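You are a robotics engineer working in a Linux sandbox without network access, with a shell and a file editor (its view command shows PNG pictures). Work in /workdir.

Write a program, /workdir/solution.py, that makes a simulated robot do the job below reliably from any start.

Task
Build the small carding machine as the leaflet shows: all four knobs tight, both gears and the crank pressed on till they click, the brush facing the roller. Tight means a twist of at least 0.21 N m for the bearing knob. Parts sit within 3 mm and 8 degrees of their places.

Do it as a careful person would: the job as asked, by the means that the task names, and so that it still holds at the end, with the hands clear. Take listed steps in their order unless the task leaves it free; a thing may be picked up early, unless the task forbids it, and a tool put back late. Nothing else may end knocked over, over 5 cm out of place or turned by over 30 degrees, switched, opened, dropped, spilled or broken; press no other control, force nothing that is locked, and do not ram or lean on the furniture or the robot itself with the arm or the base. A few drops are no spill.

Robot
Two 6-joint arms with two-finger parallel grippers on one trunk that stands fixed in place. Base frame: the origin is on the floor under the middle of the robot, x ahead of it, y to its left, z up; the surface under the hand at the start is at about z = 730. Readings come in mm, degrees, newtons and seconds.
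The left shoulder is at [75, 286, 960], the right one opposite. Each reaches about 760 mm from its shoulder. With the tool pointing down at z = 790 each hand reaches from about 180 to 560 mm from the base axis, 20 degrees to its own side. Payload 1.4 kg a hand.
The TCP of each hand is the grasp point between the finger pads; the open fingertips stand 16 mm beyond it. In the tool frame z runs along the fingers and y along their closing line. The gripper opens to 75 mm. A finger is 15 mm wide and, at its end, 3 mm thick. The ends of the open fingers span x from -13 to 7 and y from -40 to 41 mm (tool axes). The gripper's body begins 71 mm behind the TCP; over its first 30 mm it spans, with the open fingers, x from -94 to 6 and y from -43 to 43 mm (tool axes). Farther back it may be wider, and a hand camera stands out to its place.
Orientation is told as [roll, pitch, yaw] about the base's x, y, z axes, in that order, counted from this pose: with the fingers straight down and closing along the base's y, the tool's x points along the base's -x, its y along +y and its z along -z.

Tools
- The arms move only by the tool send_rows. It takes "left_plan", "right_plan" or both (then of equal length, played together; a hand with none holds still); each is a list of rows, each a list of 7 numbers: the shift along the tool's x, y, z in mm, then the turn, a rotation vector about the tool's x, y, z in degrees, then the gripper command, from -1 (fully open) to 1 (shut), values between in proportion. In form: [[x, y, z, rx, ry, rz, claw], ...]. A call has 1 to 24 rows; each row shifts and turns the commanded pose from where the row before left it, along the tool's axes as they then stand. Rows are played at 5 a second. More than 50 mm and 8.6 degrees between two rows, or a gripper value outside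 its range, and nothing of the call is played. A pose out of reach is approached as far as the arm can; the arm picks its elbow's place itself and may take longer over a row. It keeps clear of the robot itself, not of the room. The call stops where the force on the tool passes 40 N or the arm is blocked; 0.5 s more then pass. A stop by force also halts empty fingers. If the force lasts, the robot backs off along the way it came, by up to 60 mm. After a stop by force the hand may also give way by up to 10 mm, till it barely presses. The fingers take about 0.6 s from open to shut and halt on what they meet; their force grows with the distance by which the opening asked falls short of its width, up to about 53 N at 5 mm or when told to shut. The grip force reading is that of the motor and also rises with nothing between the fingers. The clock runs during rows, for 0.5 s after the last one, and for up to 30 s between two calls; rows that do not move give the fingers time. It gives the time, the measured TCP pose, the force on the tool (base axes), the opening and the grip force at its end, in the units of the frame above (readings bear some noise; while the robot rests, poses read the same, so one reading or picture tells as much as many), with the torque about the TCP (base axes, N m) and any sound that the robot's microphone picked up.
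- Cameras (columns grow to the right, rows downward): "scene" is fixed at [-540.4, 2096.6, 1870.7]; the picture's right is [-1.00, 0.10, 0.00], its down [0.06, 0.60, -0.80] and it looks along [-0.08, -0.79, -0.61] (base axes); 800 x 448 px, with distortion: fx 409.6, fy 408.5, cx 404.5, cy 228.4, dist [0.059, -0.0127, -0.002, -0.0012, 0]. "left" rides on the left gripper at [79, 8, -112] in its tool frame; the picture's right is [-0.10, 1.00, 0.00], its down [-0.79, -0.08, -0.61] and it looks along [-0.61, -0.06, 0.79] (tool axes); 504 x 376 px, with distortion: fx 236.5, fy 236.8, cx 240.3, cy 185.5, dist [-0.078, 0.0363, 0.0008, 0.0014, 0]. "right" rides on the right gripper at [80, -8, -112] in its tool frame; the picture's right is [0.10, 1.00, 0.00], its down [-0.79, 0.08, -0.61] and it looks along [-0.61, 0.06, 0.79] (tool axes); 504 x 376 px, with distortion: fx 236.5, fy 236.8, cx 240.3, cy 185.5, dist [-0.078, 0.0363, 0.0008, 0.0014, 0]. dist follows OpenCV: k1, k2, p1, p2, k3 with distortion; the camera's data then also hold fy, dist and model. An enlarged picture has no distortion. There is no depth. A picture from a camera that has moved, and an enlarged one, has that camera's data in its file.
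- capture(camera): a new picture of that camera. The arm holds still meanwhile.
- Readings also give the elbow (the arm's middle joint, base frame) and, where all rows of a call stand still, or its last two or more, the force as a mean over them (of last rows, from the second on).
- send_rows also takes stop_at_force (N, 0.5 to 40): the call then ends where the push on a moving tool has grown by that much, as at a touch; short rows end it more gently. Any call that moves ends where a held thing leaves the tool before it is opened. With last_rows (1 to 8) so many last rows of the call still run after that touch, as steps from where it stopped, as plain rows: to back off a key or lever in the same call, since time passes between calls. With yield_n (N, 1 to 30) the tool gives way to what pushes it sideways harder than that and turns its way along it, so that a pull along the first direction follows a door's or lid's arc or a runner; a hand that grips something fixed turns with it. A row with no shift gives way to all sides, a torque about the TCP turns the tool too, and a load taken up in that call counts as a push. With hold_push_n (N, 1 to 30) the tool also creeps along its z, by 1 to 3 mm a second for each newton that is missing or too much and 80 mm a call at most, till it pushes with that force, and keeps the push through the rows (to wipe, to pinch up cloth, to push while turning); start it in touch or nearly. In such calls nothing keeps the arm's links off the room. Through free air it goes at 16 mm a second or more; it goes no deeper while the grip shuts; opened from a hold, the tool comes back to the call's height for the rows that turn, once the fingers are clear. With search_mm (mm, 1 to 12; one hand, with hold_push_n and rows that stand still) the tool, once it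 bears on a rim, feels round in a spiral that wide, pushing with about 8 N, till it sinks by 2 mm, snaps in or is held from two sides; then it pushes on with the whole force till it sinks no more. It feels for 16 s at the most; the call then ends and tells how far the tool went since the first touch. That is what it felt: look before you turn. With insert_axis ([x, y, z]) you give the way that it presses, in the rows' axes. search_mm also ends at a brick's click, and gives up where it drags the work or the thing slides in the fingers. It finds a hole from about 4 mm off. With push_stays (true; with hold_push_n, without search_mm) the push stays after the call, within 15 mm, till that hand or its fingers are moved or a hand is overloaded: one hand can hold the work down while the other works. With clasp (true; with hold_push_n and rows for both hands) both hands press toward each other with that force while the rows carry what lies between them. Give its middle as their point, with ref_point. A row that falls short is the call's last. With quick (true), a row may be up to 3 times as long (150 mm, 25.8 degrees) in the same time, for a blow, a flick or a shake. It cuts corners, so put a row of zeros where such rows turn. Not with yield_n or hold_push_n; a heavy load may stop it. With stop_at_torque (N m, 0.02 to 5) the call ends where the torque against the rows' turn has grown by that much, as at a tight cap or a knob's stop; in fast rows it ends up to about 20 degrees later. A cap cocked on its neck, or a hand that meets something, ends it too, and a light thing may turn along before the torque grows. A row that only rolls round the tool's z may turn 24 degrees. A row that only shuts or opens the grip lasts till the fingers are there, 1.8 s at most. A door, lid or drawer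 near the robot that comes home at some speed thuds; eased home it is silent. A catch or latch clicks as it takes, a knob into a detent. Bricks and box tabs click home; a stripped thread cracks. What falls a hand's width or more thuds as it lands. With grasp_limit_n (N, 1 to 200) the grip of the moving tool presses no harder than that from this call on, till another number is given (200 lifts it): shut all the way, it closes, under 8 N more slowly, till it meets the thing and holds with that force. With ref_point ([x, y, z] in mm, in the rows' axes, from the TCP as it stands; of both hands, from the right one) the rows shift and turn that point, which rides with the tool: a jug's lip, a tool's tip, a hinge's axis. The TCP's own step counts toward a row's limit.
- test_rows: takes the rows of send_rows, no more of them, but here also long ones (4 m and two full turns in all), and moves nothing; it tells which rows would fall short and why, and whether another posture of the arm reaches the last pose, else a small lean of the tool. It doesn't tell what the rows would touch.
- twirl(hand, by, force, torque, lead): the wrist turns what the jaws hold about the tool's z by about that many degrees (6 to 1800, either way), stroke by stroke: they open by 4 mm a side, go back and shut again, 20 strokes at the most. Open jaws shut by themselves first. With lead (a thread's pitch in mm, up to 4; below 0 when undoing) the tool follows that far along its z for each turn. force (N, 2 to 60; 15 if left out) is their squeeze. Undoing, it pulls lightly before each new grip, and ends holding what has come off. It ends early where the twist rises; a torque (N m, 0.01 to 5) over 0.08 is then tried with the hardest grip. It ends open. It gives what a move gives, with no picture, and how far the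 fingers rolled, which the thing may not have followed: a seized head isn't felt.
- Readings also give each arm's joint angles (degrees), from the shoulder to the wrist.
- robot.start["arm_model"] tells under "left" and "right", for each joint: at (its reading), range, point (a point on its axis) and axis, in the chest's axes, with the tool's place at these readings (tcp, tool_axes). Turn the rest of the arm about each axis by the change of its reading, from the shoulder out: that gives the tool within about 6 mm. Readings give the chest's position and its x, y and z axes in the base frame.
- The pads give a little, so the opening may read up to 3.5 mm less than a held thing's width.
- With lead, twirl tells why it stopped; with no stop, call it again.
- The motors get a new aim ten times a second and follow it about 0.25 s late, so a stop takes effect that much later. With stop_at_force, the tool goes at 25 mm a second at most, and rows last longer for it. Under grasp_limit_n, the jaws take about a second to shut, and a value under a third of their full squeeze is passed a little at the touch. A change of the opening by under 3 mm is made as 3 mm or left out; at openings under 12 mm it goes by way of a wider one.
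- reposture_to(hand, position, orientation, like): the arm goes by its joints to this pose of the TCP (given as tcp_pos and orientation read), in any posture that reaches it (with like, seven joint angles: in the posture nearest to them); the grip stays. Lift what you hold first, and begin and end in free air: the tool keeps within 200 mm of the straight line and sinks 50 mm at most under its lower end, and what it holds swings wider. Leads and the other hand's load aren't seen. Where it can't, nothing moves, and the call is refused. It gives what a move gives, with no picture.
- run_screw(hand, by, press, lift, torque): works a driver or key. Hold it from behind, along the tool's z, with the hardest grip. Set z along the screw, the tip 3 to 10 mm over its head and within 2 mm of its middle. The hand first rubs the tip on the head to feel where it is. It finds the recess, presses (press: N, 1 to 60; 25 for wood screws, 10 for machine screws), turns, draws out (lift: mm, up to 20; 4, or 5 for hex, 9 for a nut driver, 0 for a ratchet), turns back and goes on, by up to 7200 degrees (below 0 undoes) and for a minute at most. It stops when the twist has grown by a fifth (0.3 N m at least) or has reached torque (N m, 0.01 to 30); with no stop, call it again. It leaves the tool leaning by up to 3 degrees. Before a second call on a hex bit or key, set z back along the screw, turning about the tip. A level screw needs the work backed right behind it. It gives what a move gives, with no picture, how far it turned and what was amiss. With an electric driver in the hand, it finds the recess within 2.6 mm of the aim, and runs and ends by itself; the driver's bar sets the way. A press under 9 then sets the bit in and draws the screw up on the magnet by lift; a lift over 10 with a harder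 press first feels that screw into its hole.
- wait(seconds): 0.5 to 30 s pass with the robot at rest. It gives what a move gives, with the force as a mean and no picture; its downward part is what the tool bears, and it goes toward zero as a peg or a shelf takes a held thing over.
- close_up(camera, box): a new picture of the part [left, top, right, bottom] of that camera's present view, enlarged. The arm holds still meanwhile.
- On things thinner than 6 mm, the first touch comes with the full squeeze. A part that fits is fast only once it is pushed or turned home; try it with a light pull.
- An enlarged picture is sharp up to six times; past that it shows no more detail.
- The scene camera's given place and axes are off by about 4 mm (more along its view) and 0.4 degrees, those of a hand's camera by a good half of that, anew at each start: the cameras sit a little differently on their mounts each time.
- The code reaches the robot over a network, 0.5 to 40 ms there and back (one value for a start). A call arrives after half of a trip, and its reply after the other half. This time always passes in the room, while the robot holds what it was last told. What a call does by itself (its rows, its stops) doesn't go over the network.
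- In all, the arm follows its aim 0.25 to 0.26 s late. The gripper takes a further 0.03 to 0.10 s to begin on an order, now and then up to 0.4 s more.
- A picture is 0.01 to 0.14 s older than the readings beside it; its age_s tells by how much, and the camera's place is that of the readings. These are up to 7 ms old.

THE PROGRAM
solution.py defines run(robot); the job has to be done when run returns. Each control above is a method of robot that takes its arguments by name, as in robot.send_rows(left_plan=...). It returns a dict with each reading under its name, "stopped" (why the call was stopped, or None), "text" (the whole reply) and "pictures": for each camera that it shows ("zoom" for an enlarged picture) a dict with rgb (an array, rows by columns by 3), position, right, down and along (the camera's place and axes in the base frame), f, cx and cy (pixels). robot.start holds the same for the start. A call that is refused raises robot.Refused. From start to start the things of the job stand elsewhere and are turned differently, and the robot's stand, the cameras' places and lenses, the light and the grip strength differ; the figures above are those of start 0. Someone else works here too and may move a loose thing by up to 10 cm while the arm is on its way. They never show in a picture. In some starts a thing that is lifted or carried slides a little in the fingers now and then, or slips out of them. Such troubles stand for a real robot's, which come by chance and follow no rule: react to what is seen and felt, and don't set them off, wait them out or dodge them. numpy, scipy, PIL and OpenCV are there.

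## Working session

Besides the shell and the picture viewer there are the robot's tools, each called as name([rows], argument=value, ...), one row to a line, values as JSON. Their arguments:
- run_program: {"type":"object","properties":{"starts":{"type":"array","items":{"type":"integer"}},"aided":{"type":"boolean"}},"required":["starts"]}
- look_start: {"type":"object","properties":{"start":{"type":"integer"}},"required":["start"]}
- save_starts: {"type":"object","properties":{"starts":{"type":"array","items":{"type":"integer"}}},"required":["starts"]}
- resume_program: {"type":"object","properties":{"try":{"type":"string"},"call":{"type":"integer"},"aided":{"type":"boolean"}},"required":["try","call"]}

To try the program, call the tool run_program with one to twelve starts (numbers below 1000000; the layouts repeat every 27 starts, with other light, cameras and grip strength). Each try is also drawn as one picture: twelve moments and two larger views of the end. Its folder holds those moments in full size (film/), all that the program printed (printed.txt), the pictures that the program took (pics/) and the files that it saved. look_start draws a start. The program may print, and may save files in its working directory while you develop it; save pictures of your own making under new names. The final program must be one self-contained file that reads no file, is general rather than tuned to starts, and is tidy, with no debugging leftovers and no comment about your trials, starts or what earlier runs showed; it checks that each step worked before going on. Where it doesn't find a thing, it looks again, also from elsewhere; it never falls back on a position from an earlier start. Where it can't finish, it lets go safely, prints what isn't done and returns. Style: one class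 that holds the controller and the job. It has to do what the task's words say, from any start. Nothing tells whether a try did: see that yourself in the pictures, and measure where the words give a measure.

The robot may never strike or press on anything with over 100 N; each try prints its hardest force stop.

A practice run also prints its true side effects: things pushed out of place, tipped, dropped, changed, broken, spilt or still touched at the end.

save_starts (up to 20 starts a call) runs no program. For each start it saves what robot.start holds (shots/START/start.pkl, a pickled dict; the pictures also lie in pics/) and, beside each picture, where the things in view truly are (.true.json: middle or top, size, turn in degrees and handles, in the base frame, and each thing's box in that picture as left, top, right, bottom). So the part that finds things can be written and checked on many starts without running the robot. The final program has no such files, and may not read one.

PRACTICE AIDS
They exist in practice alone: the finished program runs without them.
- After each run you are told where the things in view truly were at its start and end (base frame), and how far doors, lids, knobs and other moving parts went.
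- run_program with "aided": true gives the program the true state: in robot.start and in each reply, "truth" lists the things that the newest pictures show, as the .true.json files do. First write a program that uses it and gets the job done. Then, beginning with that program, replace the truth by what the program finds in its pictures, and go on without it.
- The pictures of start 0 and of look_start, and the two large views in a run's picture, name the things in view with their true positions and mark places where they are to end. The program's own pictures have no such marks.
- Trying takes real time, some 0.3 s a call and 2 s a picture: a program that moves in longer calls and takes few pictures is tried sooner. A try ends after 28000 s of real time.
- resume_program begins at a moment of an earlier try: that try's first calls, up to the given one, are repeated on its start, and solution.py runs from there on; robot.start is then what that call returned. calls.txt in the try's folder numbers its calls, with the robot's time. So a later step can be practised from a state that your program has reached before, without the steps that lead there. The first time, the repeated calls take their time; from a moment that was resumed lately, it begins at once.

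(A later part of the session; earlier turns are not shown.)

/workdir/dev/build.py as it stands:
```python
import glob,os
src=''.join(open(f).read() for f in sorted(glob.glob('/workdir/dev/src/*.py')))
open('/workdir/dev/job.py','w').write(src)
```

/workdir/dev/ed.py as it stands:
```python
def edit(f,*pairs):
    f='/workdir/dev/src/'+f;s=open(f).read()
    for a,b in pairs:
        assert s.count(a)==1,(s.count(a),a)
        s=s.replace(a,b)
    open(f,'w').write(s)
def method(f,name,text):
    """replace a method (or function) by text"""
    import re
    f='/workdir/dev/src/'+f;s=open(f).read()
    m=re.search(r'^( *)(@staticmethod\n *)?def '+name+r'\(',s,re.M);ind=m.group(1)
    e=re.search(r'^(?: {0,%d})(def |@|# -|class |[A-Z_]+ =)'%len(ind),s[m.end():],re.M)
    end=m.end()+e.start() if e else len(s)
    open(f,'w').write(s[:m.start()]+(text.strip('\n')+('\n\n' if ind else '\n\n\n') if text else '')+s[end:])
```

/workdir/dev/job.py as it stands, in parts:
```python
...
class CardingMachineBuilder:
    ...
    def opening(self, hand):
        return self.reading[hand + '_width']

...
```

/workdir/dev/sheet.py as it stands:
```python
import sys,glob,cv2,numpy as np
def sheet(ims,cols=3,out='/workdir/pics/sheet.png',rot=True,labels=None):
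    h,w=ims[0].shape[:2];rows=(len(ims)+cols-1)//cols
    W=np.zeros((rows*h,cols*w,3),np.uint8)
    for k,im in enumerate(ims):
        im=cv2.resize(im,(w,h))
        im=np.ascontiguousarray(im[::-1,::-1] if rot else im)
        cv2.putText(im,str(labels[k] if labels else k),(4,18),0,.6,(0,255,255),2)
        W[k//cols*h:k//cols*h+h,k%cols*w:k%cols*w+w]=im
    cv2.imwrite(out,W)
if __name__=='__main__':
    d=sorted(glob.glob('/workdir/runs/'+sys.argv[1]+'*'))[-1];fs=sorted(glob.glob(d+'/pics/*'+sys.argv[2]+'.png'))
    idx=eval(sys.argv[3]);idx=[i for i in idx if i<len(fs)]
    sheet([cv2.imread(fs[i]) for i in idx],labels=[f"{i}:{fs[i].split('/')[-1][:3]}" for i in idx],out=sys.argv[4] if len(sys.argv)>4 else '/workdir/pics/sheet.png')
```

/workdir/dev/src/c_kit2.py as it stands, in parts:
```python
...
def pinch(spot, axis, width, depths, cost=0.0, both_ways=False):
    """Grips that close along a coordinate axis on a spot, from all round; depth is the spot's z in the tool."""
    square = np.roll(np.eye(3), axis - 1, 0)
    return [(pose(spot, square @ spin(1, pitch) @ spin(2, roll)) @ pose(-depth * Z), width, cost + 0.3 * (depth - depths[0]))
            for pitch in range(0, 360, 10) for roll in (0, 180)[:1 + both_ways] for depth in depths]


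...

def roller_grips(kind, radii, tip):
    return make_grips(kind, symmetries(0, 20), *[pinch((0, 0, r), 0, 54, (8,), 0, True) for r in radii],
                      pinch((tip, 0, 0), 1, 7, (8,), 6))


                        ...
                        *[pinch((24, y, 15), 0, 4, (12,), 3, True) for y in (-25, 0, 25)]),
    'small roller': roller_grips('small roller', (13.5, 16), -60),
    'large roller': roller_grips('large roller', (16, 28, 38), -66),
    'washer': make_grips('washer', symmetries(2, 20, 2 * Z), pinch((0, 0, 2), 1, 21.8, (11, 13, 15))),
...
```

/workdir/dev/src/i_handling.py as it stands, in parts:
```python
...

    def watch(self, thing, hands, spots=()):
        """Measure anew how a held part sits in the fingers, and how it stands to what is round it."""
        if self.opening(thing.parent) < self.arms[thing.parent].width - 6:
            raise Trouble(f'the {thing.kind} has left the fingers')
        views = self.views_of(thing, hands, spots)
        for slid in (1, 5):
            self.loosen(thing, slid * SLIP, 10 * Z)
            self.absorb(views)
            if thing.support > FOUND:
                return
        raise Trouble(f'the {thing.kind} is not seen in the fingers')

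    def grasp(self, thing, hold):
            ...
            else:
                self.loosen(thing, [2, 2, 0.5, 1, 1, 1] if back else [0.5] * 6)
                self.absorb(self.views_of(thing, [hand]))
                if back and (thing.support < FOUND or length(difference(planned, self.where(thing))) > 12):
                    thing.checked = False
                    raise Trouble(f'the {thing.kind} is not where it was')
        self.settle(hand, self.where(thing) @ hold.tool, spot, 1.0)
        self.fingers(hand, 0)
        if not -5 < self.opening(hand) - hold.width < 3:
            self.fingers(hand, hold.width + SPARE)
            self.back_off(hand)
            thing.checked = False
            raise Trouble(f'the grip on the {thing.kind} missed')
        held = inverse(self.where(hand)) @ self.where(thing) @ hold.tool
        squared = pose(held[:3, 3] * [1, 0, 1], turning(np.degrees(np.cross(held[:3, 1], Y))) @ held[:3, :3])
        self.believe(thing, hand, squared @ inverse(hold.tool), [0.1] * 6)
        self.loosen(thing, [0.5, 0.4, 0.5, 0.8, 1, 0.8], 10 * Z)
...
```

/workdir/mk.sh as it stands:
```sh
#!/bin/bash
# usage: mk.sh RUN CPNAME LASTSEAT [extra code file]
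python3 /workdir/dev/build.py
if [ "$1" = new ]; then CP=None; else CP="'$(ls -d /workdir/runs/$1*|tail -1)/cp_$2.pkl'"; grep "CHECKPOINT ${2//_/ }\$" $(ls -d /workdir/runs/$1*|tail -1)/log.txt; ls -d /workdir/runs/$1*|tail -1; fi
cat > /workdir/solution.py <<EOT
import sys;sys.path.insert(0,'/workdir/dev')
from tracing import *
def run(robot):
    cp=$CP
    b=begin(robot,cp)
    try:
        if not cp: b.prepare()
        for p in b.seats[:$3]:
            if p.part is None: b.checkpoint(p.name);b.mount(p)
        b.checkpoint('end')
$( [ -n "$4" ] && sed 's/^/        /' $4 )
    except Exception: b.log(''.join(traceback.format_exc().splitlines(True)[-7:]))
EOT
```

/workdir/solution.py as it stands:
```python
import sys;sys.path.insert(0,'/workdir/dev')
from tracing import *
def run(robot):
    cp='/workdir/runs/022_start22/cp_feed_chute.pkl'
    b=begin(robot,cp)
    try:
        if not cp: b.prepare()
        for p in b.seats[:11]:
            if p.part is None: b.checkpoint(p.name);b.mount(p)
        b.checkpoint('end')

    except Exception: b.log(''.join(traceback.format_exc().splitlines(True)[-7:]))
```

```bash
cd /workdir; cut -c1-200 runs/026*/log.txt | sed -n 16,150p
```

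```text
  35    43  look#13 l cam [0.1 -0.1 -0.3] | frame 0.90/74  | chute 0.97/288 [0.1 -0.2 -0.5 0.6 0.2 0.0]
  35    43  plan chute 1.4 left at[-24.0 25.3 25.9] z[-0.0 0.0 -1.0]
  35    43  > engage chute feed chute
  41    54   look#14 lr cam [-0.9 0.6 0.4] [-0.4 0.6 0.4] | frame 0.84/354  | chute 0.87/405 [-0.8 0.1 -0.4 -0.6 -0.2 -0.0]
  42    55   settle left 1 miss [-0.5 0.1 -1.3 -0.3 0.1 -1.2]
  48    55   look#15 rrlllr cam [-0.0 -0.4 0.4] [-0.7 -0.9 -0.3] | frame 0.84/1016  | chute 0.88/1441 [-0.2 0.1 -0.2 -0.1 -0.2 -0.1]
  49    57   settle left 1 miss [0.1 -0.2 0.1 0.4 -0.2 0.3]
  51    64   stir 1.5 [0.7 -0.6 7.6 0.1 -0.1 -0.3] -> [0.1 -0.2 0.1 0.1 0.0 -0.4]
  53    64   look#16 lr cam [0.2 0.2 0.4] [0.1 0.2 0.1] | frame 0.87/444  | chute 0.89/331 [0.1 -0.2 -0.0 0.2 0.1 -0.0]
  53    64   offset short [0.3 0.3] entry 9 aside [0.4 0.6]
  54    65  > release chute frame
  55    66   fingers left 14 -> 13.9
  56    67  > seated chute feed chute
  58    67   look#17 lr cam [-0.4 -0.2 -0.0] [0.1 -0.0 -0.0] | frame 0.88/462  | chute 0.93/425 [-0.0 0.1 -0.0 0.1 0.1 0.1]
  58    67   offset short [0.3 0.2] entry 9 aside [0.4 0.5]
  58    67 CHECKPOINT far block
  58    67 > mount far block
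  58    67  > inspect block
  60    72   look#18 l cam [0.5 -1.3 0.1] | frame 0.00/0  | block 0.97/199 [0.2 0.6 0.1 -1.0 -0.1 -0.1]
  62    74   look#19 l cam [0.4 -0.8 -0.3] | frame 0.00/0  | block 0.96/227 [-0.2 0.1 -0.7 -0.1 0.1 -0.0]
  62    74   find block True 0.96 [523.8 424.4 747.9] up [-0.0 0.2 1.0]
  62    74  plan block 4.8 left at[0.0 -9.6 11.5] z[0.0 0.6 -0.8]
  62    74  > grasp block
  63    78   fingers left 28 -> 27.9
  66    82   settle left 1 miss [0.5 0.9 1.2]
  67    82   look#20 l cam [1.1 0.9 -1.8] | frame 0.69/39  | block 0.97/143 [-1.2 0.4 -0.4 -0.6 0.1 -0.1]
  69    84   settle left 2 miss [0.1 0.6 -0.2]
  70    84   look#21 l cam [-0.1 -0.6 -0.8] | frame 0.85/27  | block 0.92/159 [0.0 -0.4 -0.5 0.1 -0.0 0.1]
  73    87   settle left 3 miss [0.5 -0.7 -1.1]
  74    88   fingers left 0 -> 16.9
  76    89  look#22 l cam [0.2 -0.1 -0.2] | frame 0.86/40  | block 0.95/128 [0.2 -0.0 0.4 0.2 0.1 -0.2]
  76    89  plan block 2.4 left at[0.0 -9.2 11.1] z[-0.0 0.6 -0.8]
  76    89  > engage block far block
  82    97   look#23 lr cam [0.1 1.6 0.3] [-0.8 1.0 0.7] | frame 0.91/264  | block 0.89/222 [0.2 -0.1 1.5 -0.4 0.1 0.3]
  85   100   settle left 3 miss [-0.1 0.8 -1.9 -0.0 0.8 -1.3]
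  90   100   look#24 rrllr cam [0.2 -0.1 -0.1] [-0.8 -0.7 0.2] | frame 0.88/573  | block 0.92/554 [-0.3 0.1 0.3 -0.3 -0.0 0.0]
  97   106   settle left 7 miss [-0.1 0.2 -0.9 0.3 0.2 -0.7]
 100   107   look#25 lr cam [-0.8 -1.5 -0.4] [0.0 0.1 0.1] | frame 0.84/334  | block 0.90/221 [0.4 -0.1 -0.4 0.1 0.0 0.0]
 100   107   offset short [39.9 39.5] entry 47 aside [0.8 0.3]
 102   116  stir 1.5 [0.9 -0.1 6.4 -0.2 -0.5 0.2] -> [0.7 0.5 3.6 -0.3 -0.4 0.1]
 102   116  > release block frame
 103   117   fingers left 28 -> 28.0
 104   118  > seated block far block
 106   118   look#26 lr cam [-0.6 -0.7 -0.3] [0.1 -0.2 0.0] | frame 0.77/340  | block 0.83/226 [-1.0 0.4 -1.6 0.1 -0.6 0.0]
 106   118   offset short [0.4 -0.3] entry 47 aside [0.9 0.9]
 106   118 CHECKPOINT near block
 106   118 > mount near block
 106   118  > inspect block
 109   123   look#27 l cam [-0.2 0.2 0.3] | frame 0.00/0  | block 0.95/233 [0.1 -0.1 0.0 0.0 -0.0 0.1]
 111   126   look#28 l cam [1.1 -0.3 -0.6] | frame 0.99/9  | block 0.98/247 [0.0 -0.1 -0.1 -0.2 0.1 -0.0]
 111   126   find block True 0.97 [544.7 328.0 750.1] up [-0.0 0.0 1.0]
 111   126  plan block 3.1 left at[0.0 -5.1 14.1] z[0.0 0.3 -0.9]
 111   126  > grasp block
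 112   128   fingers left 28 -> 28.0
 114   132   settle left 1 miss [0.7 1.5 0.3]
 115   132   look#29 l cam [-0.4 -0.3 0.9] | frame 0.77/36  | block 0.95/152 [-1.0 -0.5 0.6 -0.1 0.3 -0.1]
 117   135   settle left 2 miss [0.9 -0.0 0.6]
 118   135   look#30 l cam [-0.2 -0.1 0.6] | frame 0.88/21  | block 0.96/152 [-0.3 -0.0 0.3 -0.0 -0.0 0.0]
 119   136   settle left 1 miss [0.6 0.1 0.6]
 120   136   fingers left 0 -> 16.9
 122   138  look#31 l cam [-0.2 -0.0 0.2] | frame 0.83/22  | block 0.96/87 [0.2 -0.1 -0.2 -0.0 0.2 0.0]
 122   138  plan block 1.2 left at[-0.1 -4.3 14.3] z[0.0 0.3 -0.9]
 122   138  > engage block near block
 129   150   look#32 lr cam [0.8 1.3 0.2] [1.2 -1.6 -1.2] | frame 0.88/418  | block 0.95/186 [-0.7 0.1 1.1 -1.2 -0.0 0.4]
 131   152   settle left 2 miss [-0.3 0.8 -0.2 0.4 0.8 0.2]
 136   152   look#33 rrllr cam [-0.2 0.2 0.3] [-0.5 -1.4 0.1] | frame 0.84/844  | block 0.95/593 [-0.1 0.1 -0.3 -0.4 -0.1 0.1]
 143   158   settle left 7 miss [-0.1 0.4 0.6 -0.5 0.4 0.7]
 146   160   look#34 lr cam [0.1 -0.3 -0.0] [0.1 -0.2 -0.1] | frame 0.84/441  | block 0.95/182 [0.2 -0.0 0.3 0.1 0.1 -0.0]
 146   160   offset short [40.0 39.5] entry 47 aside [0.4 0.3]
 148   168  stir 1.5 [0.7 0.1 5.6 -0.4 -0.3 0.0] -> [0.1 0.1 2.4 -0.3 -0.2 -0.0]
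 148   168  > release block frame
 149   169   fingers left 28 -> 28.0
 150   171  > seated block near block
 152   171   look#35 lr cam [-0.8 -0.6 -0.7] [0.0 0.0 -0.1] | frame 0.89/427  | block 0.88/257 [-0.3 0.1 -0.4 0.2 0.4 0.1]
 152   171   offset short [0.2 -0.3] entry 47 aside [0.1 0.3]
 152   171 CHECKPOINT large roller
 152   171 > mount large roller
 152   171  plan large roller 1.8 left at[0.0 13.0 43.7] z[0.0 0.0 -1.0]
 152   171  > grasp large roller
 153   173   fingers left 64 -> 64.0
 156   178   settle left 1 miss [1.4 -0.2 4.0]
 157   178   look#36 l cam [-0.1 -0.8 0.1] | frame 0.75/62  | large roller 0.70/78 [-0.1 -0.2 0.2 0.0 -0.5 -0.5]
 160   181   settle left 3 miss [0.3 -0.0 0.9]
 161   181   look#37 l cam [-0.1 0.1 -0.5] | frame 0.75/27  | large roller 0.58/55 [0.1 0.1 -0.2 -0.0 -0.2 0.3]
 162   182   settle left 1 miss [-0.2 0.5 0.3]
 163   183   fingers left 0 -> 53.8
 165   184  look#38 l cam [-0.2 -0.4 -0.1] | frame 0.88/17  | large roller 0.65/57 [0.7 -0.2 0.2 -0.1 0.7 0.2]
 165   184  plan large roller 1.1 left at[0.3 13.4 43.9] z[-0.0 -0.0 -1.0]
 165   184  > engage large roller large roller
 171   194   look#39 lr cam [0.8 2.1 -0.6] [0.2 0.7 -1.9] | frame 0.88/321  | large roller 0.66/105 [-0.6 0.3 0.0 0.0 -0.8 -0.2]
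 178   200   settle left 7 miss [-2.0 -0.3 0.2 -2.0 0.0 -0.3]
 184   200   look#40 rrlllr cam [0.1 0.0 -0.3] [0.2 0.2 -1.0] | frame 0.83/665  | large roller 0.78/358 [-0.1 0.0 -0.1 0.3 -0.3 -0.3]
 191   206   settle left 7 miss [0.0 0.2 1.0 0.0 -0.0 1.1]
 193   213   stir 1.5 [0.9 -0.4 4.8 -0.1 -0.4 -0.1] -> [0.9 -1.6 3.3 -0.1 -0.5 -0.3]
 195   213   look#41 lr cam [0.3 0.1 -0.3] [0.1 -0.0 -0.1] | frame 0.86/354  | large roller 0.62/97 [0.6 -0.0 -0.0 -0.2 0.1 0.1]
 195   213   offset short [2.4 3.3] entry 6 aside [1.5 1.8]
 197   215   settle left 1 miss [-0.3 0.0 -2.6 -0.3 -0.1 -2.7]
 203   215   look#42 rrlllr cam [-0.0 -0.0 -0.0] [-0.1 -0.3 0.3] | frame 0.85/686  | large roller 0.74/358 [-0.5 0.0 -0.0 0.1 -0.7 -0.1]
 204   218   settle left 1 miss [-0.1 -0.4 0.0 -0.1 -0.4 -0.1]
 206   224   stir 1.5 [1.4 -1.5 5.2 -0.5 -0.4 -0.1] -> [-0.5 -0.4 1.7 -0.4 -0.0 0.0]
 208   224   look#43 lr cam [0.0 0.2 -0.2] [0.1 0.2 0.0] | frame 0.84/347  | large roller 0.60/97 [0.8 -0.1 0.4 0.1 0.4 -0.1]
 208   224   offset short [1.1 1.0] entry 6 aside [0.4 0.4]
 209   226  > release large roller frame
 210   227   fingers left 64 -> 63.8
 211   228  > seated large roller large roller
 213   228   look#44 lr cam [-0.8 1.2 -0.4] [1.5 2.2 -0.0] | frame 0.85/364  | large roller 0.74/132 [1.2 1.1 -1.0 -0.2 -0.2 -0.7]
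 213   228   offset short [-0.7 -0.4] entry 6 aside [1.1 0.8]
 213   228 CHECKPOINT small roller
 213   228 > mount small roller
 213   228  plan small roller 2.4 right at[0.0 4.1 22.9] z[0.0 0.2 -1.0]
 213   228  > grasp small roller
 214   230   fingers right 64 -> 64.0
 216   234   settle right 1 miss [-0.1 0.6 0.3]
 217   234   look#45 r cam [-0.3 0.4 -1.1] | frame 0.84/117  | small roller 0.77/73 [0.0 -0.2 0.0 -0.0 -0.3 -0.0]
 219   237   settle right 2 miss [-0.9 0.1 0.3]
 220   237   look#46 r cam [-0.2 -0.1 0.3] | frame 0.83/55  | small roller 0.70/51 [0.1 0.2 -0.3 -0.0 -0.2 -0.2]
 221   238   settle right 1 miss [-0.7 -0.6 -0.1]
 222   239   fingers right 0 -> 59.8
 223   240   fingers right 64 -> 63.8
 224   241   TROUBLE the grip on the small roller missed
 224   241     ~~~~~~~~~~^^^^^^^^^^^^^
  File "/workdir/dev/tracing.py", line 52, in f
    try: return getattr(CardingMachineBuilder,name)(s,*a,**k)
                ~~~~~~~~~~~~~~~~~~~~~~~~~~~~~~~~~~~^^^^^^^^^^
  File "/workdir/dev/job.py", line 1637, in grasp
    raise Trouble(f'the grip on the {thing.kind} missed')
job.Trouble: the grip on the small roller missed
```

```bash
cd /workdir; cat > dev/see.py <<'EOF'
import sys,glob,cv2,numpy as np
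from sheet import sheet
d=sorted(glob.glob('/workdir/runs/'+sys.argv[1]+'*'))[-1];ims=[];lab=[]
for a in sys.argv[2:]:
    n,*k=a.split(':');im=cv2.imread(f'{d}/o/{int(n):03d}.jpg');c=im.shape[1]//504
    for j in ([int(x) for x in k] or range(c)): ims.append(im[:,504*j:504*j+504]);lab.append(f'{n}:{j}')
sheet(ims,min(len(ims),4 if len(ims)>6 or len(ims)==4 else 3),rot=False,labels=lab)
EOF
python3 dev/see.py 026 42 45 46
```

```text
(no output)
```

View /workdir/pics/sheet.png

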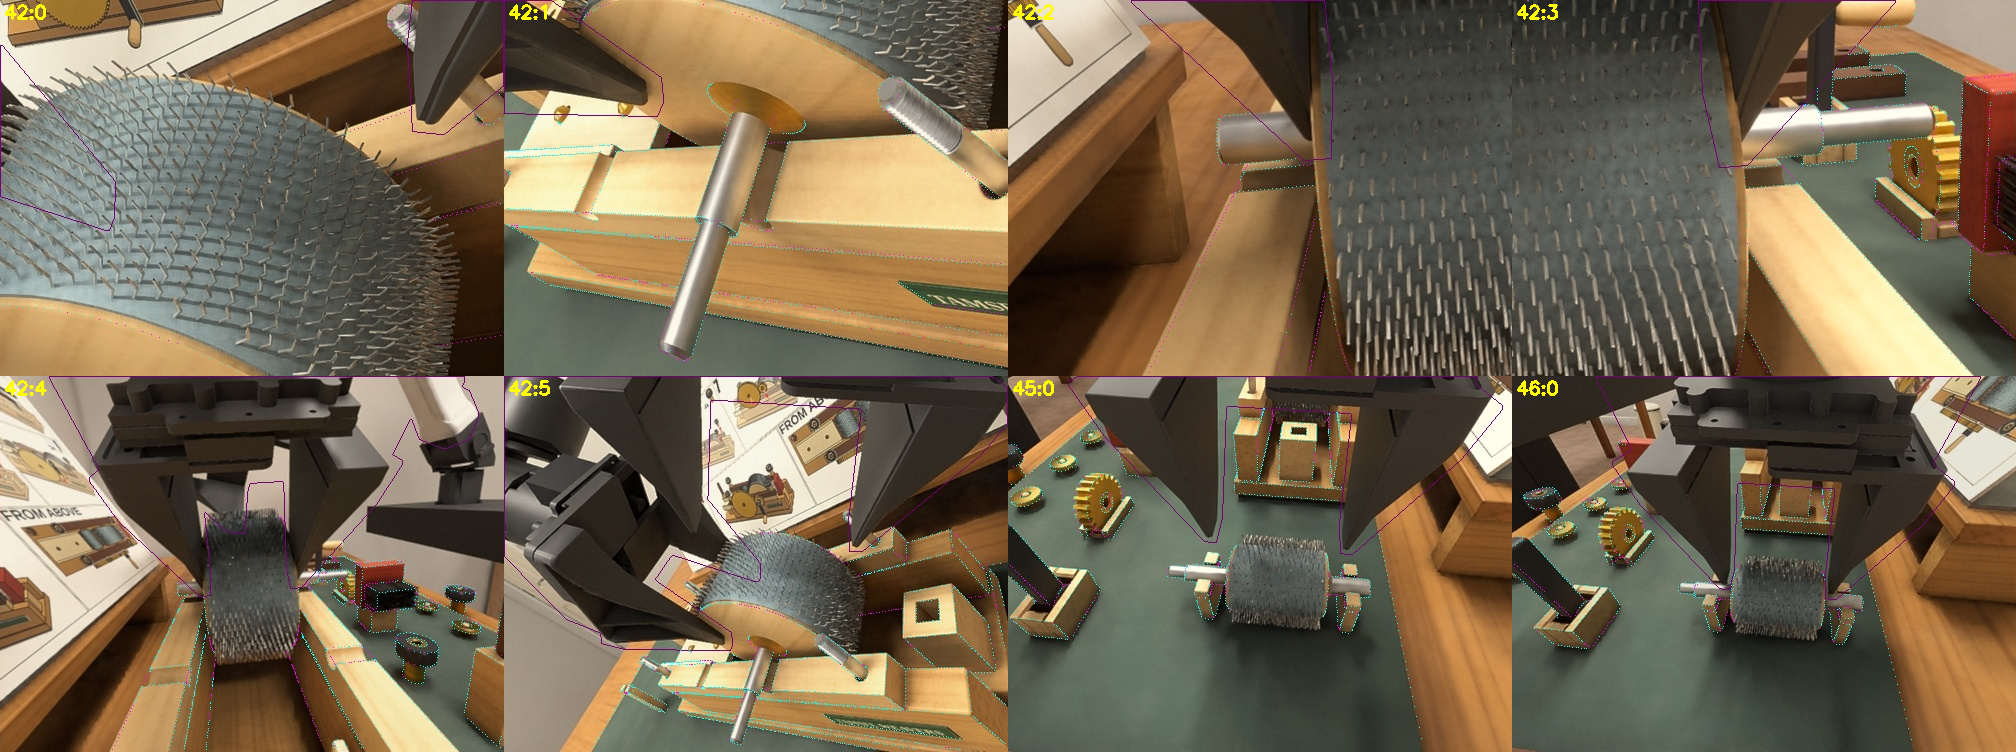

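```bash
cd /workdir/dev; python3 - <<'EOF'
from ed import *
edit('c_kit2.py',("def roller_grips(kind, radii, tip):","def roller_grips(kind, radii, width, tip):"),("pinch((0, 0, r), 0, 54, (8,), 0, True)","pinch((0, 0, r), 0, width, (8,), 0, True)"),
 ("(13.5, 16), -60)","(13.5, 16), 60, -60)"),("(16, 28, 38), -66)","(24, 36), 54, -66)"))
edit('i_handling.py',("if self.opening(thing.parent) < self.arms[thing.parent].width - 6:","if not self.holds(thing.parent, self.arms[thing.parent].width):"),
 ("if not -5 < self.opening(hand) - hold.width < 3:","if not self.holds(hand, hold.width):"),
 ("    def watch(self",'''    def holds(self, hand, width):
        return max(width - 7.5, 0.35 * width) < self.opening(hand) < width + 3

    def watch(self'''))
EOF
cd ..; ./mk.sh 026 small_roller 11
```

```text
 213   228 CHECKPOINT small roller
/workdir/runs/026_start22
```

resume_program(try="026_start22", call=213)

```text
start 22: the program ran to its end; ended at 395 s after 148 calls; force stops 0; side effects: none; picture: runs/027_start22/film.png
truly, at the start (base frame, mm): feed chute middle [314.0, 145.0, 749.0], turned -2.0 degrees; bearing block middle [395.0, 378.0, 747.0], turned 0.0 degrees; bearing cap middle [395.0, -338.0, 746.0], turned 0.0 degrees; brass washer middle [260.0, -70.0, 749.0], turned -90.0 degrees; brass washer middle [260.0, -120.0, 749.0], turned -90.0 degrees; bearing block middle [374.0, 474.0, 744.0], turned 171.0 degrees; bearing cap middle [395.0, -386.0, 746.0], turned 0.0 degrees; brass washer middle [260.0, -170.0, 749.0], turned -90.0 degrees; brass washer middle [260.0, -220.0, 749.0], turned -90.0 degrees; large carding roller middle [467.0, 277.0, 798.0], turned -90.0 degrees; small carding roller middle [474.0, -243.0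, 768.0], turned -90.0 degrees; packer brush middle [335.0, -93.0, 777.0], turned -90.0 degrees; batt pick middle [335.0, 25.0, 793.0], turned -90.0 degrees; bearing knob middle [264.0, 246.0, 755.0], turned -121.0 degrees; bearing knob middle [353.0, -23.0, 755.0], turned 92.0 degrees; bearing knob middle [210.0, -129.0, 746.0], turned 163.0 degrees
truly, at the end (base frame, mm): feed chute middle [485.0, 127.0, 797.0], turned 90.0 degrees; bearing block middle [444.0, 6.0, 813.0], turned -90.0 degrees; bearing cap middle [404.0, -311.0, 746.0], turned 11.0 degrees; bearing block middle [526.0, 5.0, 813.0], turned 90.0 degrees; bearing cap middle [525.0, 4.0, 828.0], turned 90.0 degrees; large carding roller middle [473.0, -35.0, 821.0], turned -91.0 degrees; small carding roller middle [480.0, 45.0, 821.0], turned -91.0 degrees; packer brush middle [335.0, -94.0, 777.0], turned -90.0 degrees; batt pick middle [335.0, 25.0, 793.0], turned -90.0 degrees; bearing knob middle [264.0, 246.0, 755.0], turned -121.0 degrees; large yellow gear middle [325.0, 273.0, 798.0], turned -90.0 degrees; carding machine frame middle [485.0, 22.0, 795.0], turned -90.0 degrees; small carding machine kit board middle [390.0, 20.0, 765.0], turned -90.0 degrees; small carding machine leaflet middle [693.0, 20.0, 943.0], turned -90.0 degrees
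```

```bash
cd /workdir; grep -v "settle\|fingers" runs/027*/log.txt | cut -c1-170 | head -130
```

```text
 213   228 CHECKPOINT small roller
 213   228 > mount small roller
 213   228  plan small roller 2.6 right at[0.0 4.1 22.9] z[0.0 0.2 -1.0]
 213   228  > grasp small roller
 217   233   look#45 r cam [-0.5 0.2 -0.8] | frame 0.86/118  | small roller 0.75/75 [-0.1 -0.2 -0.0 -0.0 -0.4 -0.1]
 220   235   look#46 r cam [-0.2 -0.1 0.2] | frame 0.90/58  | small roller 0.78/51 [0.1 0.2 -0.2 -0.0 0.1 0.0]
 224   239  look#47 r cam [-0.0 -0.1 -0.6] | frame 0.91/59  | small roller 0.80/49 [-0.5 0.1 0.0 0.0 -0.4 -0.5]
 224   239  plan small roller 1.2 right at[0.1 3.6 29.7] z[-0.0 0.2 -1.0]
 224   239  > engage small roller small roller
 231   253   look#48 lr cam [-0.2 -0.3 0.1] [0.7 -0.9 -0.6] | frame 0.78/92  | small roller 0.73/61 [-0.2 -0.2 -0.4 0.1 0.0 -0.2]
 242   257   look#49 rrlllr cam [0.2 -1.3 -0.4] [0.5 0.5 -0.0] | frame 0.72/188  | small roller 0.69/211 [0.1 0.3 0.5 0.0 -0.2 0.1]
 252   265   look#50 lr cam [0.2 -0.2 -0.0] [-0.3 -0.6 0.2] | frame 0.77/83  | small roller 0.69/54 [-1.3 0.4 0.5 -0.1 -1.5 0.0]
 252   265   offset short [4.1 4.0] entry 6 aside [0.2 0.4]
 263   269   look#51 rrlllr cam [-0.1 1.0 -0.2] [-0.2 0.5 -0.1] | frame 0.71/190  | small roller 0.69/210 [0.9 -0.3 -0.3 0.1 1.1 -0.0]
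 270   281   stir 1.5 [2.0 1.8 8.9 0.4 -0.5 0.0] -> [0.7 0.5 2.8 0.2 -0.2 0.0]
 272   281   look#52 lr cam [0.0 -0.1 -0.0] [-0.2 0.3 -0.2] | frame 0.83/82  | small roller 0.67/51 [-0.2 0.0 -0.1 0.1 -0.1 0.4]
 272   281   offset short [2.9 2.8] entry 6 aside [1.1 0.8]
 274   288  stir 1.5 [0.3 2.2 5.2 0.3 -0.2 -0.0] -> [1.2 0.7 4.8 0.3 -0.2 -0.1]
 274   288  > release small roller frame
 276   290  > seated small roller small roller
 278   290   look#53 lr cam [-0.1 0.1 -0.0] [-0.0 1.5 -0.4] | frame 0.79/102  | small roller 0.62/63 [-0.3 -0.6 -2.8 -0.0 0.7 -1.2]
 278   290   offset short [0.5 -0.3] entry 6 aside [1.5 1.1]
 278   290 CHECKPOINT far cap
 278   290 > mount far cap
 278   290  > inspect cap
 281   295   look#54 r cam [0.4 0.6 0.2] | frame 0.00/0  | cap 0.94/239 [-0.4 -0.8 -0.2 0.2 -0.1 0.2]
 283   298   look#55 r cam [-0.3 0.9 -0.5] | frame 0.00/0  | cap 0.90/234 [0.0 -0.0 -0.0 0.2 0.0 -0.1]
 283   298   find cap True 0.92 [545.0 -436.5 743.5] up [-0.0 -0.0 1.0]
 283   298  plan cap 16.9 right at[-0.0 -30.1 14.1] z[0.0 0.3 -0.9] left at[0.0 88.8 7.4] z[0.0 -0.8 -0.6]
 283   298  > grasp cap
 287   305   look#56 r cam [-0.7 0.5 -0.3] | frame 0.91/45  | cap 0.97/195 [-0.4 0.2 0.4 0.6 0.1 -0.0]
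 290   307   look#57 r cam [0.1 0.8 0.2] | frame 0.85/69  | cap 0.93/169 [-0.2 -0.2 0.1 -0.4 0.1 -0.0]
 294   310  look#58 r cam [-0.3 -0.4 -0.2] | frame 0.84/62  | cap 0.95/105 [-0.1 0.1 -0.1 -0.0 0.1 -0.1]
 294   310  plan cap 14.5 right at[0.1 -29.4 14.3] z[0.0 0.3 -0.9] left at[0.0 88.8 7.4] z[0.0 -0.8 -0.6]
 294   310  > hand_over cap
 297   319   > grasp cap
 303   326    look#59 lr cam [0.2 0.3 0.7] [-0.0 -1.2 -1.1] | frame 0.82/100  | cap 0.98/202 [0.1 0.1 0.4 -0.1 -0.1 0.1]
 306   328    look#60 lr cam [-0.6 -0.6 0.5] [-0.1 -0.1 -0.3] | frame 0.76/77  | cap 0.96/127 [0.1 -0.1 -0.0 0.1 0.0 0.1]
 311   333  look#61 l cam [-0.1 -0.0 -0.0] | frame 0.87/55  | cap 0.92/22 [-0.1 0.1 0.1 -0.1 -0.1 -0.1]
 311   333  plan cap 2.1 left at[0.1 89.5 7.7] z[-0.0 -0.8 -0.6]
 311   333  > engage cap far cap
 316   340   look#62 lr cam [-0.7 -1.0 0.0] [0.2 1.0 0.1] | frame 0.58/189  | cap 0.94/131 [1.3 0.4 -1.9 -0.5 0.2 0.5]
 325   344   look#63 rlllr cam [0.0 -0.2 0.0] [-0.4 0.1 0.0] | frame 0.61/388  | cap 0.89/354 [-0.2 -0.6 -0.0 0.2 -0.1 0.3]
 331   355   stir 1.5 [-0.1 -0.5 6.0 -0.3 -0.5 -0.0] -> [-0.8 -0.5 0.6 -0.2 -0.2 -0.0]
 333   355   look#64 lr cam [0.1 0.4 0.2] [-0.0 0.0 -0.1] | frame 0.38/244  | cap 0.89/102 [0.3 0.4 0.1 -0.1 0.1 -0.2]
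 333   355   offset short [23.3 22.7] entry 31 aside [0.3 0.6]
 335   363  stir 1.5 [-0.5 -0.8 6.7 -0.3 -0.4 0.2] -> [0.4 -0.1 2.8 -0.2 -0.7 -0.1]
 335   363  > release cap frame
 337   366  > seated cap far cap
 339   366   look#65 lr cam [-0.8 -1.2 -0.5] [0.2 0.1 -0.0] | frame 0.52/301  | cap 0.70/169 [0.3 -0.3 -1.0 0.1 -1.7 -0.1]
 339   366   offset short [0.4 -0.2] entry 31 aside [0.6 1.4]
 339   366 CHECKPOINT near cap
 339   366 > mount near cap
 339   366  > inspect cap
 341   370   look#66 r cam [-0.2 0.9 0.3] | frame 0.00/0  | cap 0.96/231 [0.0 0.0 0.0 0.0 -0.0 -0.0]
 343   373   look#67 r cam [0.4 0.9 -0.3] | frame 0.94/10  | cap 0.94/218 [0.0 0.1 0.0 0.2 -0.0 0.0]
 343   373   find cap True 0.96 [544.9 -388.4 743.6] up [-0.0 -0.0 1.0]
 343   373  plan cap 7.9 right at[-0.0 -72.5 13.0] z[-0.0 -0.5 -0.9]
 343   373  > grasp cap
 347   380   look#68 r cam [0.2 -1.2 0.4] | frame 0.89/54  | cap 1.00/101 [-0.1 -0.1 0.2 -0.2 0.1 0.1]
 352   384   look#69 r cam [0.2 0.2 0.3] | frame 0.98/47  | cap 0.92/133 [-0.4 -0.2 0.2 -0.3 0.0 -0.0]
 357   387  look#70 r cam [-0.0 -0.0 -0.2] | frame 0.95/44  | cap 1.00/98 [0.0 0.1 -0.3 0.2 0.2 0.0]
 357   387  plan cap 2.1 right at[0.0 -72.5 12.2] z[0.0 -0.5 -0.9]
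 357   387  > engage cap near cap
 361   394   STOP right stopped in row 4 (right hand): the held thing left the tool; the commanded pose is now the measured one None right joints allow a turn about the t
 361   394   TROUBLE the right arm was stopped on its way
 361   394     ~~~~~~~~~~~^^^^^^^^^^^^^^^^^^^^^^^^^^^^^^^^^^^^^^^^^^^^^^^^^^^^^^^^^^^
  File "/workdir/dev/job.py", line 1358, in travel
    self.go_to(hand, goal)
    ~~~~~~~~~~^^^^^^^^^^^^
  File "/workdir/dev/job.py", line 1373, in go_to
    raise Trouble(f'the {hand} arm was stopped on its way')
job.Trouble: the right arm was stopped on its way
```

```bash
cd /workdir; ls; ls dev dev/src; wc -l dev/src/*.py; cat mk.sh; cat dev/tracing.py
```

```text
dev
kin0.py
mk.sh
pics
runs
shots
solution.py
start0
stitch.py
tab.py
dev:
__pycache__
ba.py
base.py
body.py
build.py
c2.py
c3.py
cams22.pkl
col.py
dbg.py
e1.py
ed.py
feas.py
feas2.py
job.py
kin.py
kinfit.py
kinfit2.py
m1.pkl
m1.py
m2.pkl
m2.py
m3.py
measure.py
o1
o2
see.py
sheet.py
src
st
t1.py
t2.py
t3.py
t4.py
t5.py
t6.py
tones.pkl
tracing.py
tri.py
truth.py

dev/src:
a_geometry.py
b_shapes.py
c_kit.py
c_kit2.py
d_state.py
e_vision.py
f_finding.py
g_motion.py
h_planning.py
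i_handling.py
j_job.py
  191 dev/src/a_geometry.py
  172 dev/src/b_shapes.py
  132 dev/src/c_kit.py
   90 dev/src/c_kit2.py
  160 dev/src/d_state.py
  251 dev/src/e_vision.py
  205 dev/src/f_finding.py
  271 dev/src/g_motion.py
  116 dev/src/h_planning.py
  177 dev/src/i_handling.py
   37 dev/src/j_job.py
 1802 total
#!/bin/bash
# usage: mk.sh RUN CPNAME LASTSEAT [extra code file]
python3 /workdir/dev/build.py
if [ "$1" = new ]; then CP=None; else CP="'$(ls -d /workdir/runs/$1*|tail -1)/cp_$2.pkl'"; grep "CHECKPOINT ${2//_/ }\$" $(ls -d /workdir/runs/$1*|tail -1)/log.txt; ls -d /workdir/runs/$1*|tail -1; fi
cat > /workdir/solution.py <<EOT
import sys;sys.path.insert(0,'/workdir/dev')
from tracing import *
def run(robot):
    cp=$CP
    b=begin(robot,cp)
    try:
        if not cp: b.prepare()
        for p in b.seats[:$3]:
            if p.part is None: b.checkpoint(p.name);b.mount(p)
        b.checkpoint('end')
$( [ -n "$4" ] && sed 's/^/        /' $4 )
    except Exception: b.log(''.join(traceback.format_exc().splitlines(True)[-7:]))
EOT
"""dev-only tracing subclass"""
from dbg import *
import traceback
def f1(v): return '['+' '.join('%.1f'%x for x in np.ravel(v))+']'
class Counter:
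    def __init__(s,r): s.r=r;s.n=0;s.start=r.start;s.Refused=r.Refused
    def __getattr__(s,k):
        f=getattr(s.r,k)
        def g(**kw):
            s.n+=1;return f(**kw)
        return g
class Traced(CardingMachineBuilder):
    depth=0;pics=True;npic=0
    def log(s,*a):
        with open('log.txt','a') as f: print('%4d %5.0f'%(s.robot.n,s.reading['time_s']),' '*s.depth+' '.join(str(x) for x in a),file=f)
    def absorb(s,views):
        c0={v.hand:s.camera(v.hand) for v in views};l0=[t.local for t in s.things]
        super().absorb(views)
        show=[(t,l) for t,l in zip(s.things,l0) if isinstance(t.parent,str) or t is s.focus or t is s.frame]
        s.npic+=1
        s.log('look#%d'%s.npic,''.join(v.hand[0] for v in views),'cam',*[f1(difference(c0[h],s.camera(h))[:3]) for h in c0],*['| %s %.2f/%.0f %s'%(t.kind,t.support,t.mass,f1(difference(l,t.local)) if t is not s.frame else '') for t,l in show])
        if s.pics:
            os.makedirs('o',exist_ok=True);ims=[overlay(s,v) for v in views]
            cv2.imwrite('o/%03d.jpg'%s.npic,np.hstack(ims))
    focus=None
    def play(s,hand,aims,**o):
        r=super().play(hand,aims,**o)
        if not r or s.reading.get('sound'): s.log('STOP' if not r else 'SOUND',hand,s.reading['stopped'],s.reading.get('sound'),' '.join(l for l in s.reading['text'].split('\n') if not l.startswith(('time_s','left_','right_','chest')))[:400],'q',f1(backward(hand,aims[-1])[0]),f1(s.read_joints(hand)))
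        return r
    def settle(s,hand,goal,spots,tol,way=Z):
        n=s.robot.n;super().settle(hand,goal,spots,tol,way);s.log('settle',hand,s.robot.n-n,'miss',f1(carry(s.where(hand),spots)-carry(goal,spots)))
    def stir(s,hand,goal,way,radius):
        a=difference(goal,s.where(hand));super().stir(hand,goal,way,radius);s.log('stir',radius,f1(a),'->',f1(difference(goal,s.where(hand))))
    def plan(s,thing,starts,ends):
        r=super().plan(thing,starts,ends);s.log('plan',thing.kind,'%.1f'%r[0].cost,*['%s at%s z%s'%(h.hand,f1(h.tool[:3,3]),f1(h.tool[:3,2])) for h in r]);return r
    def fingers(s,hand,o):
        super().fingers(hand,o);s.log('fingers',hand,'%.0f'%o,'->',s.opening(hand))
    def offset(s,thing,place):
        r=super().offset(thing,place)
        if sys._getframe(1).f_code.co_name!='way_out': s.log('offset short',f1(r[0]),'entry',place.entry,'aside',f1(r[1]))
        return r
    def find(s,thing,views,near=None):
        r=super().find(thing,views,near);s.log('find',thing.kind,r,'%.2f'%thing.support,f1(carry(thing.local,[thing.model.centre])+[540,-30,739]),'up',f1(thing.local[:3,2]));return r
    def checkpoint(s,name):
        s.log('CHECKPOINT',name);save(s,'cp_%s.pkl'%name.replace(' ','_'),n=s.robot.n)
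def wrap(name):
    def f(s,*a,**k):
        d=[x.name if hasattr(x,'name') else x.kind if hasattr(x,'kind') else x for x in a if isinstance(x,str) or hasattr(x,'kind')]
        for x in a:
            if hasattr(x,'slot'): s.focus=x
        s.log('>',name,*d);s.depth+=1
        try: return getattr(CardingMachineBuilder,name)(s,*a,**k)
        except Trouble as e:
            if not getattr(e,'told',0): s.log('TROUBLE',e);e.told=1
            raise
        finally: s.depth-=1
    setattr(Traced,name,f)
for n in 'mount inspect survey grasp hand_over engage release seated screw press drag recover'.split():
    if hasattr(CardingMachineBuilder,n): wrap(n)
def begin(robot,cp=None):
    r=Counter(robot)
    if not cp: return Traced(r)
    b,x=load(cp,r,Traced);r.n=x.n;b.depth=0
    fresh=leaflet()
    for a,c in zip(fresh,b.seats): a.part=c.part
    b.seats=fresh
    return b
```

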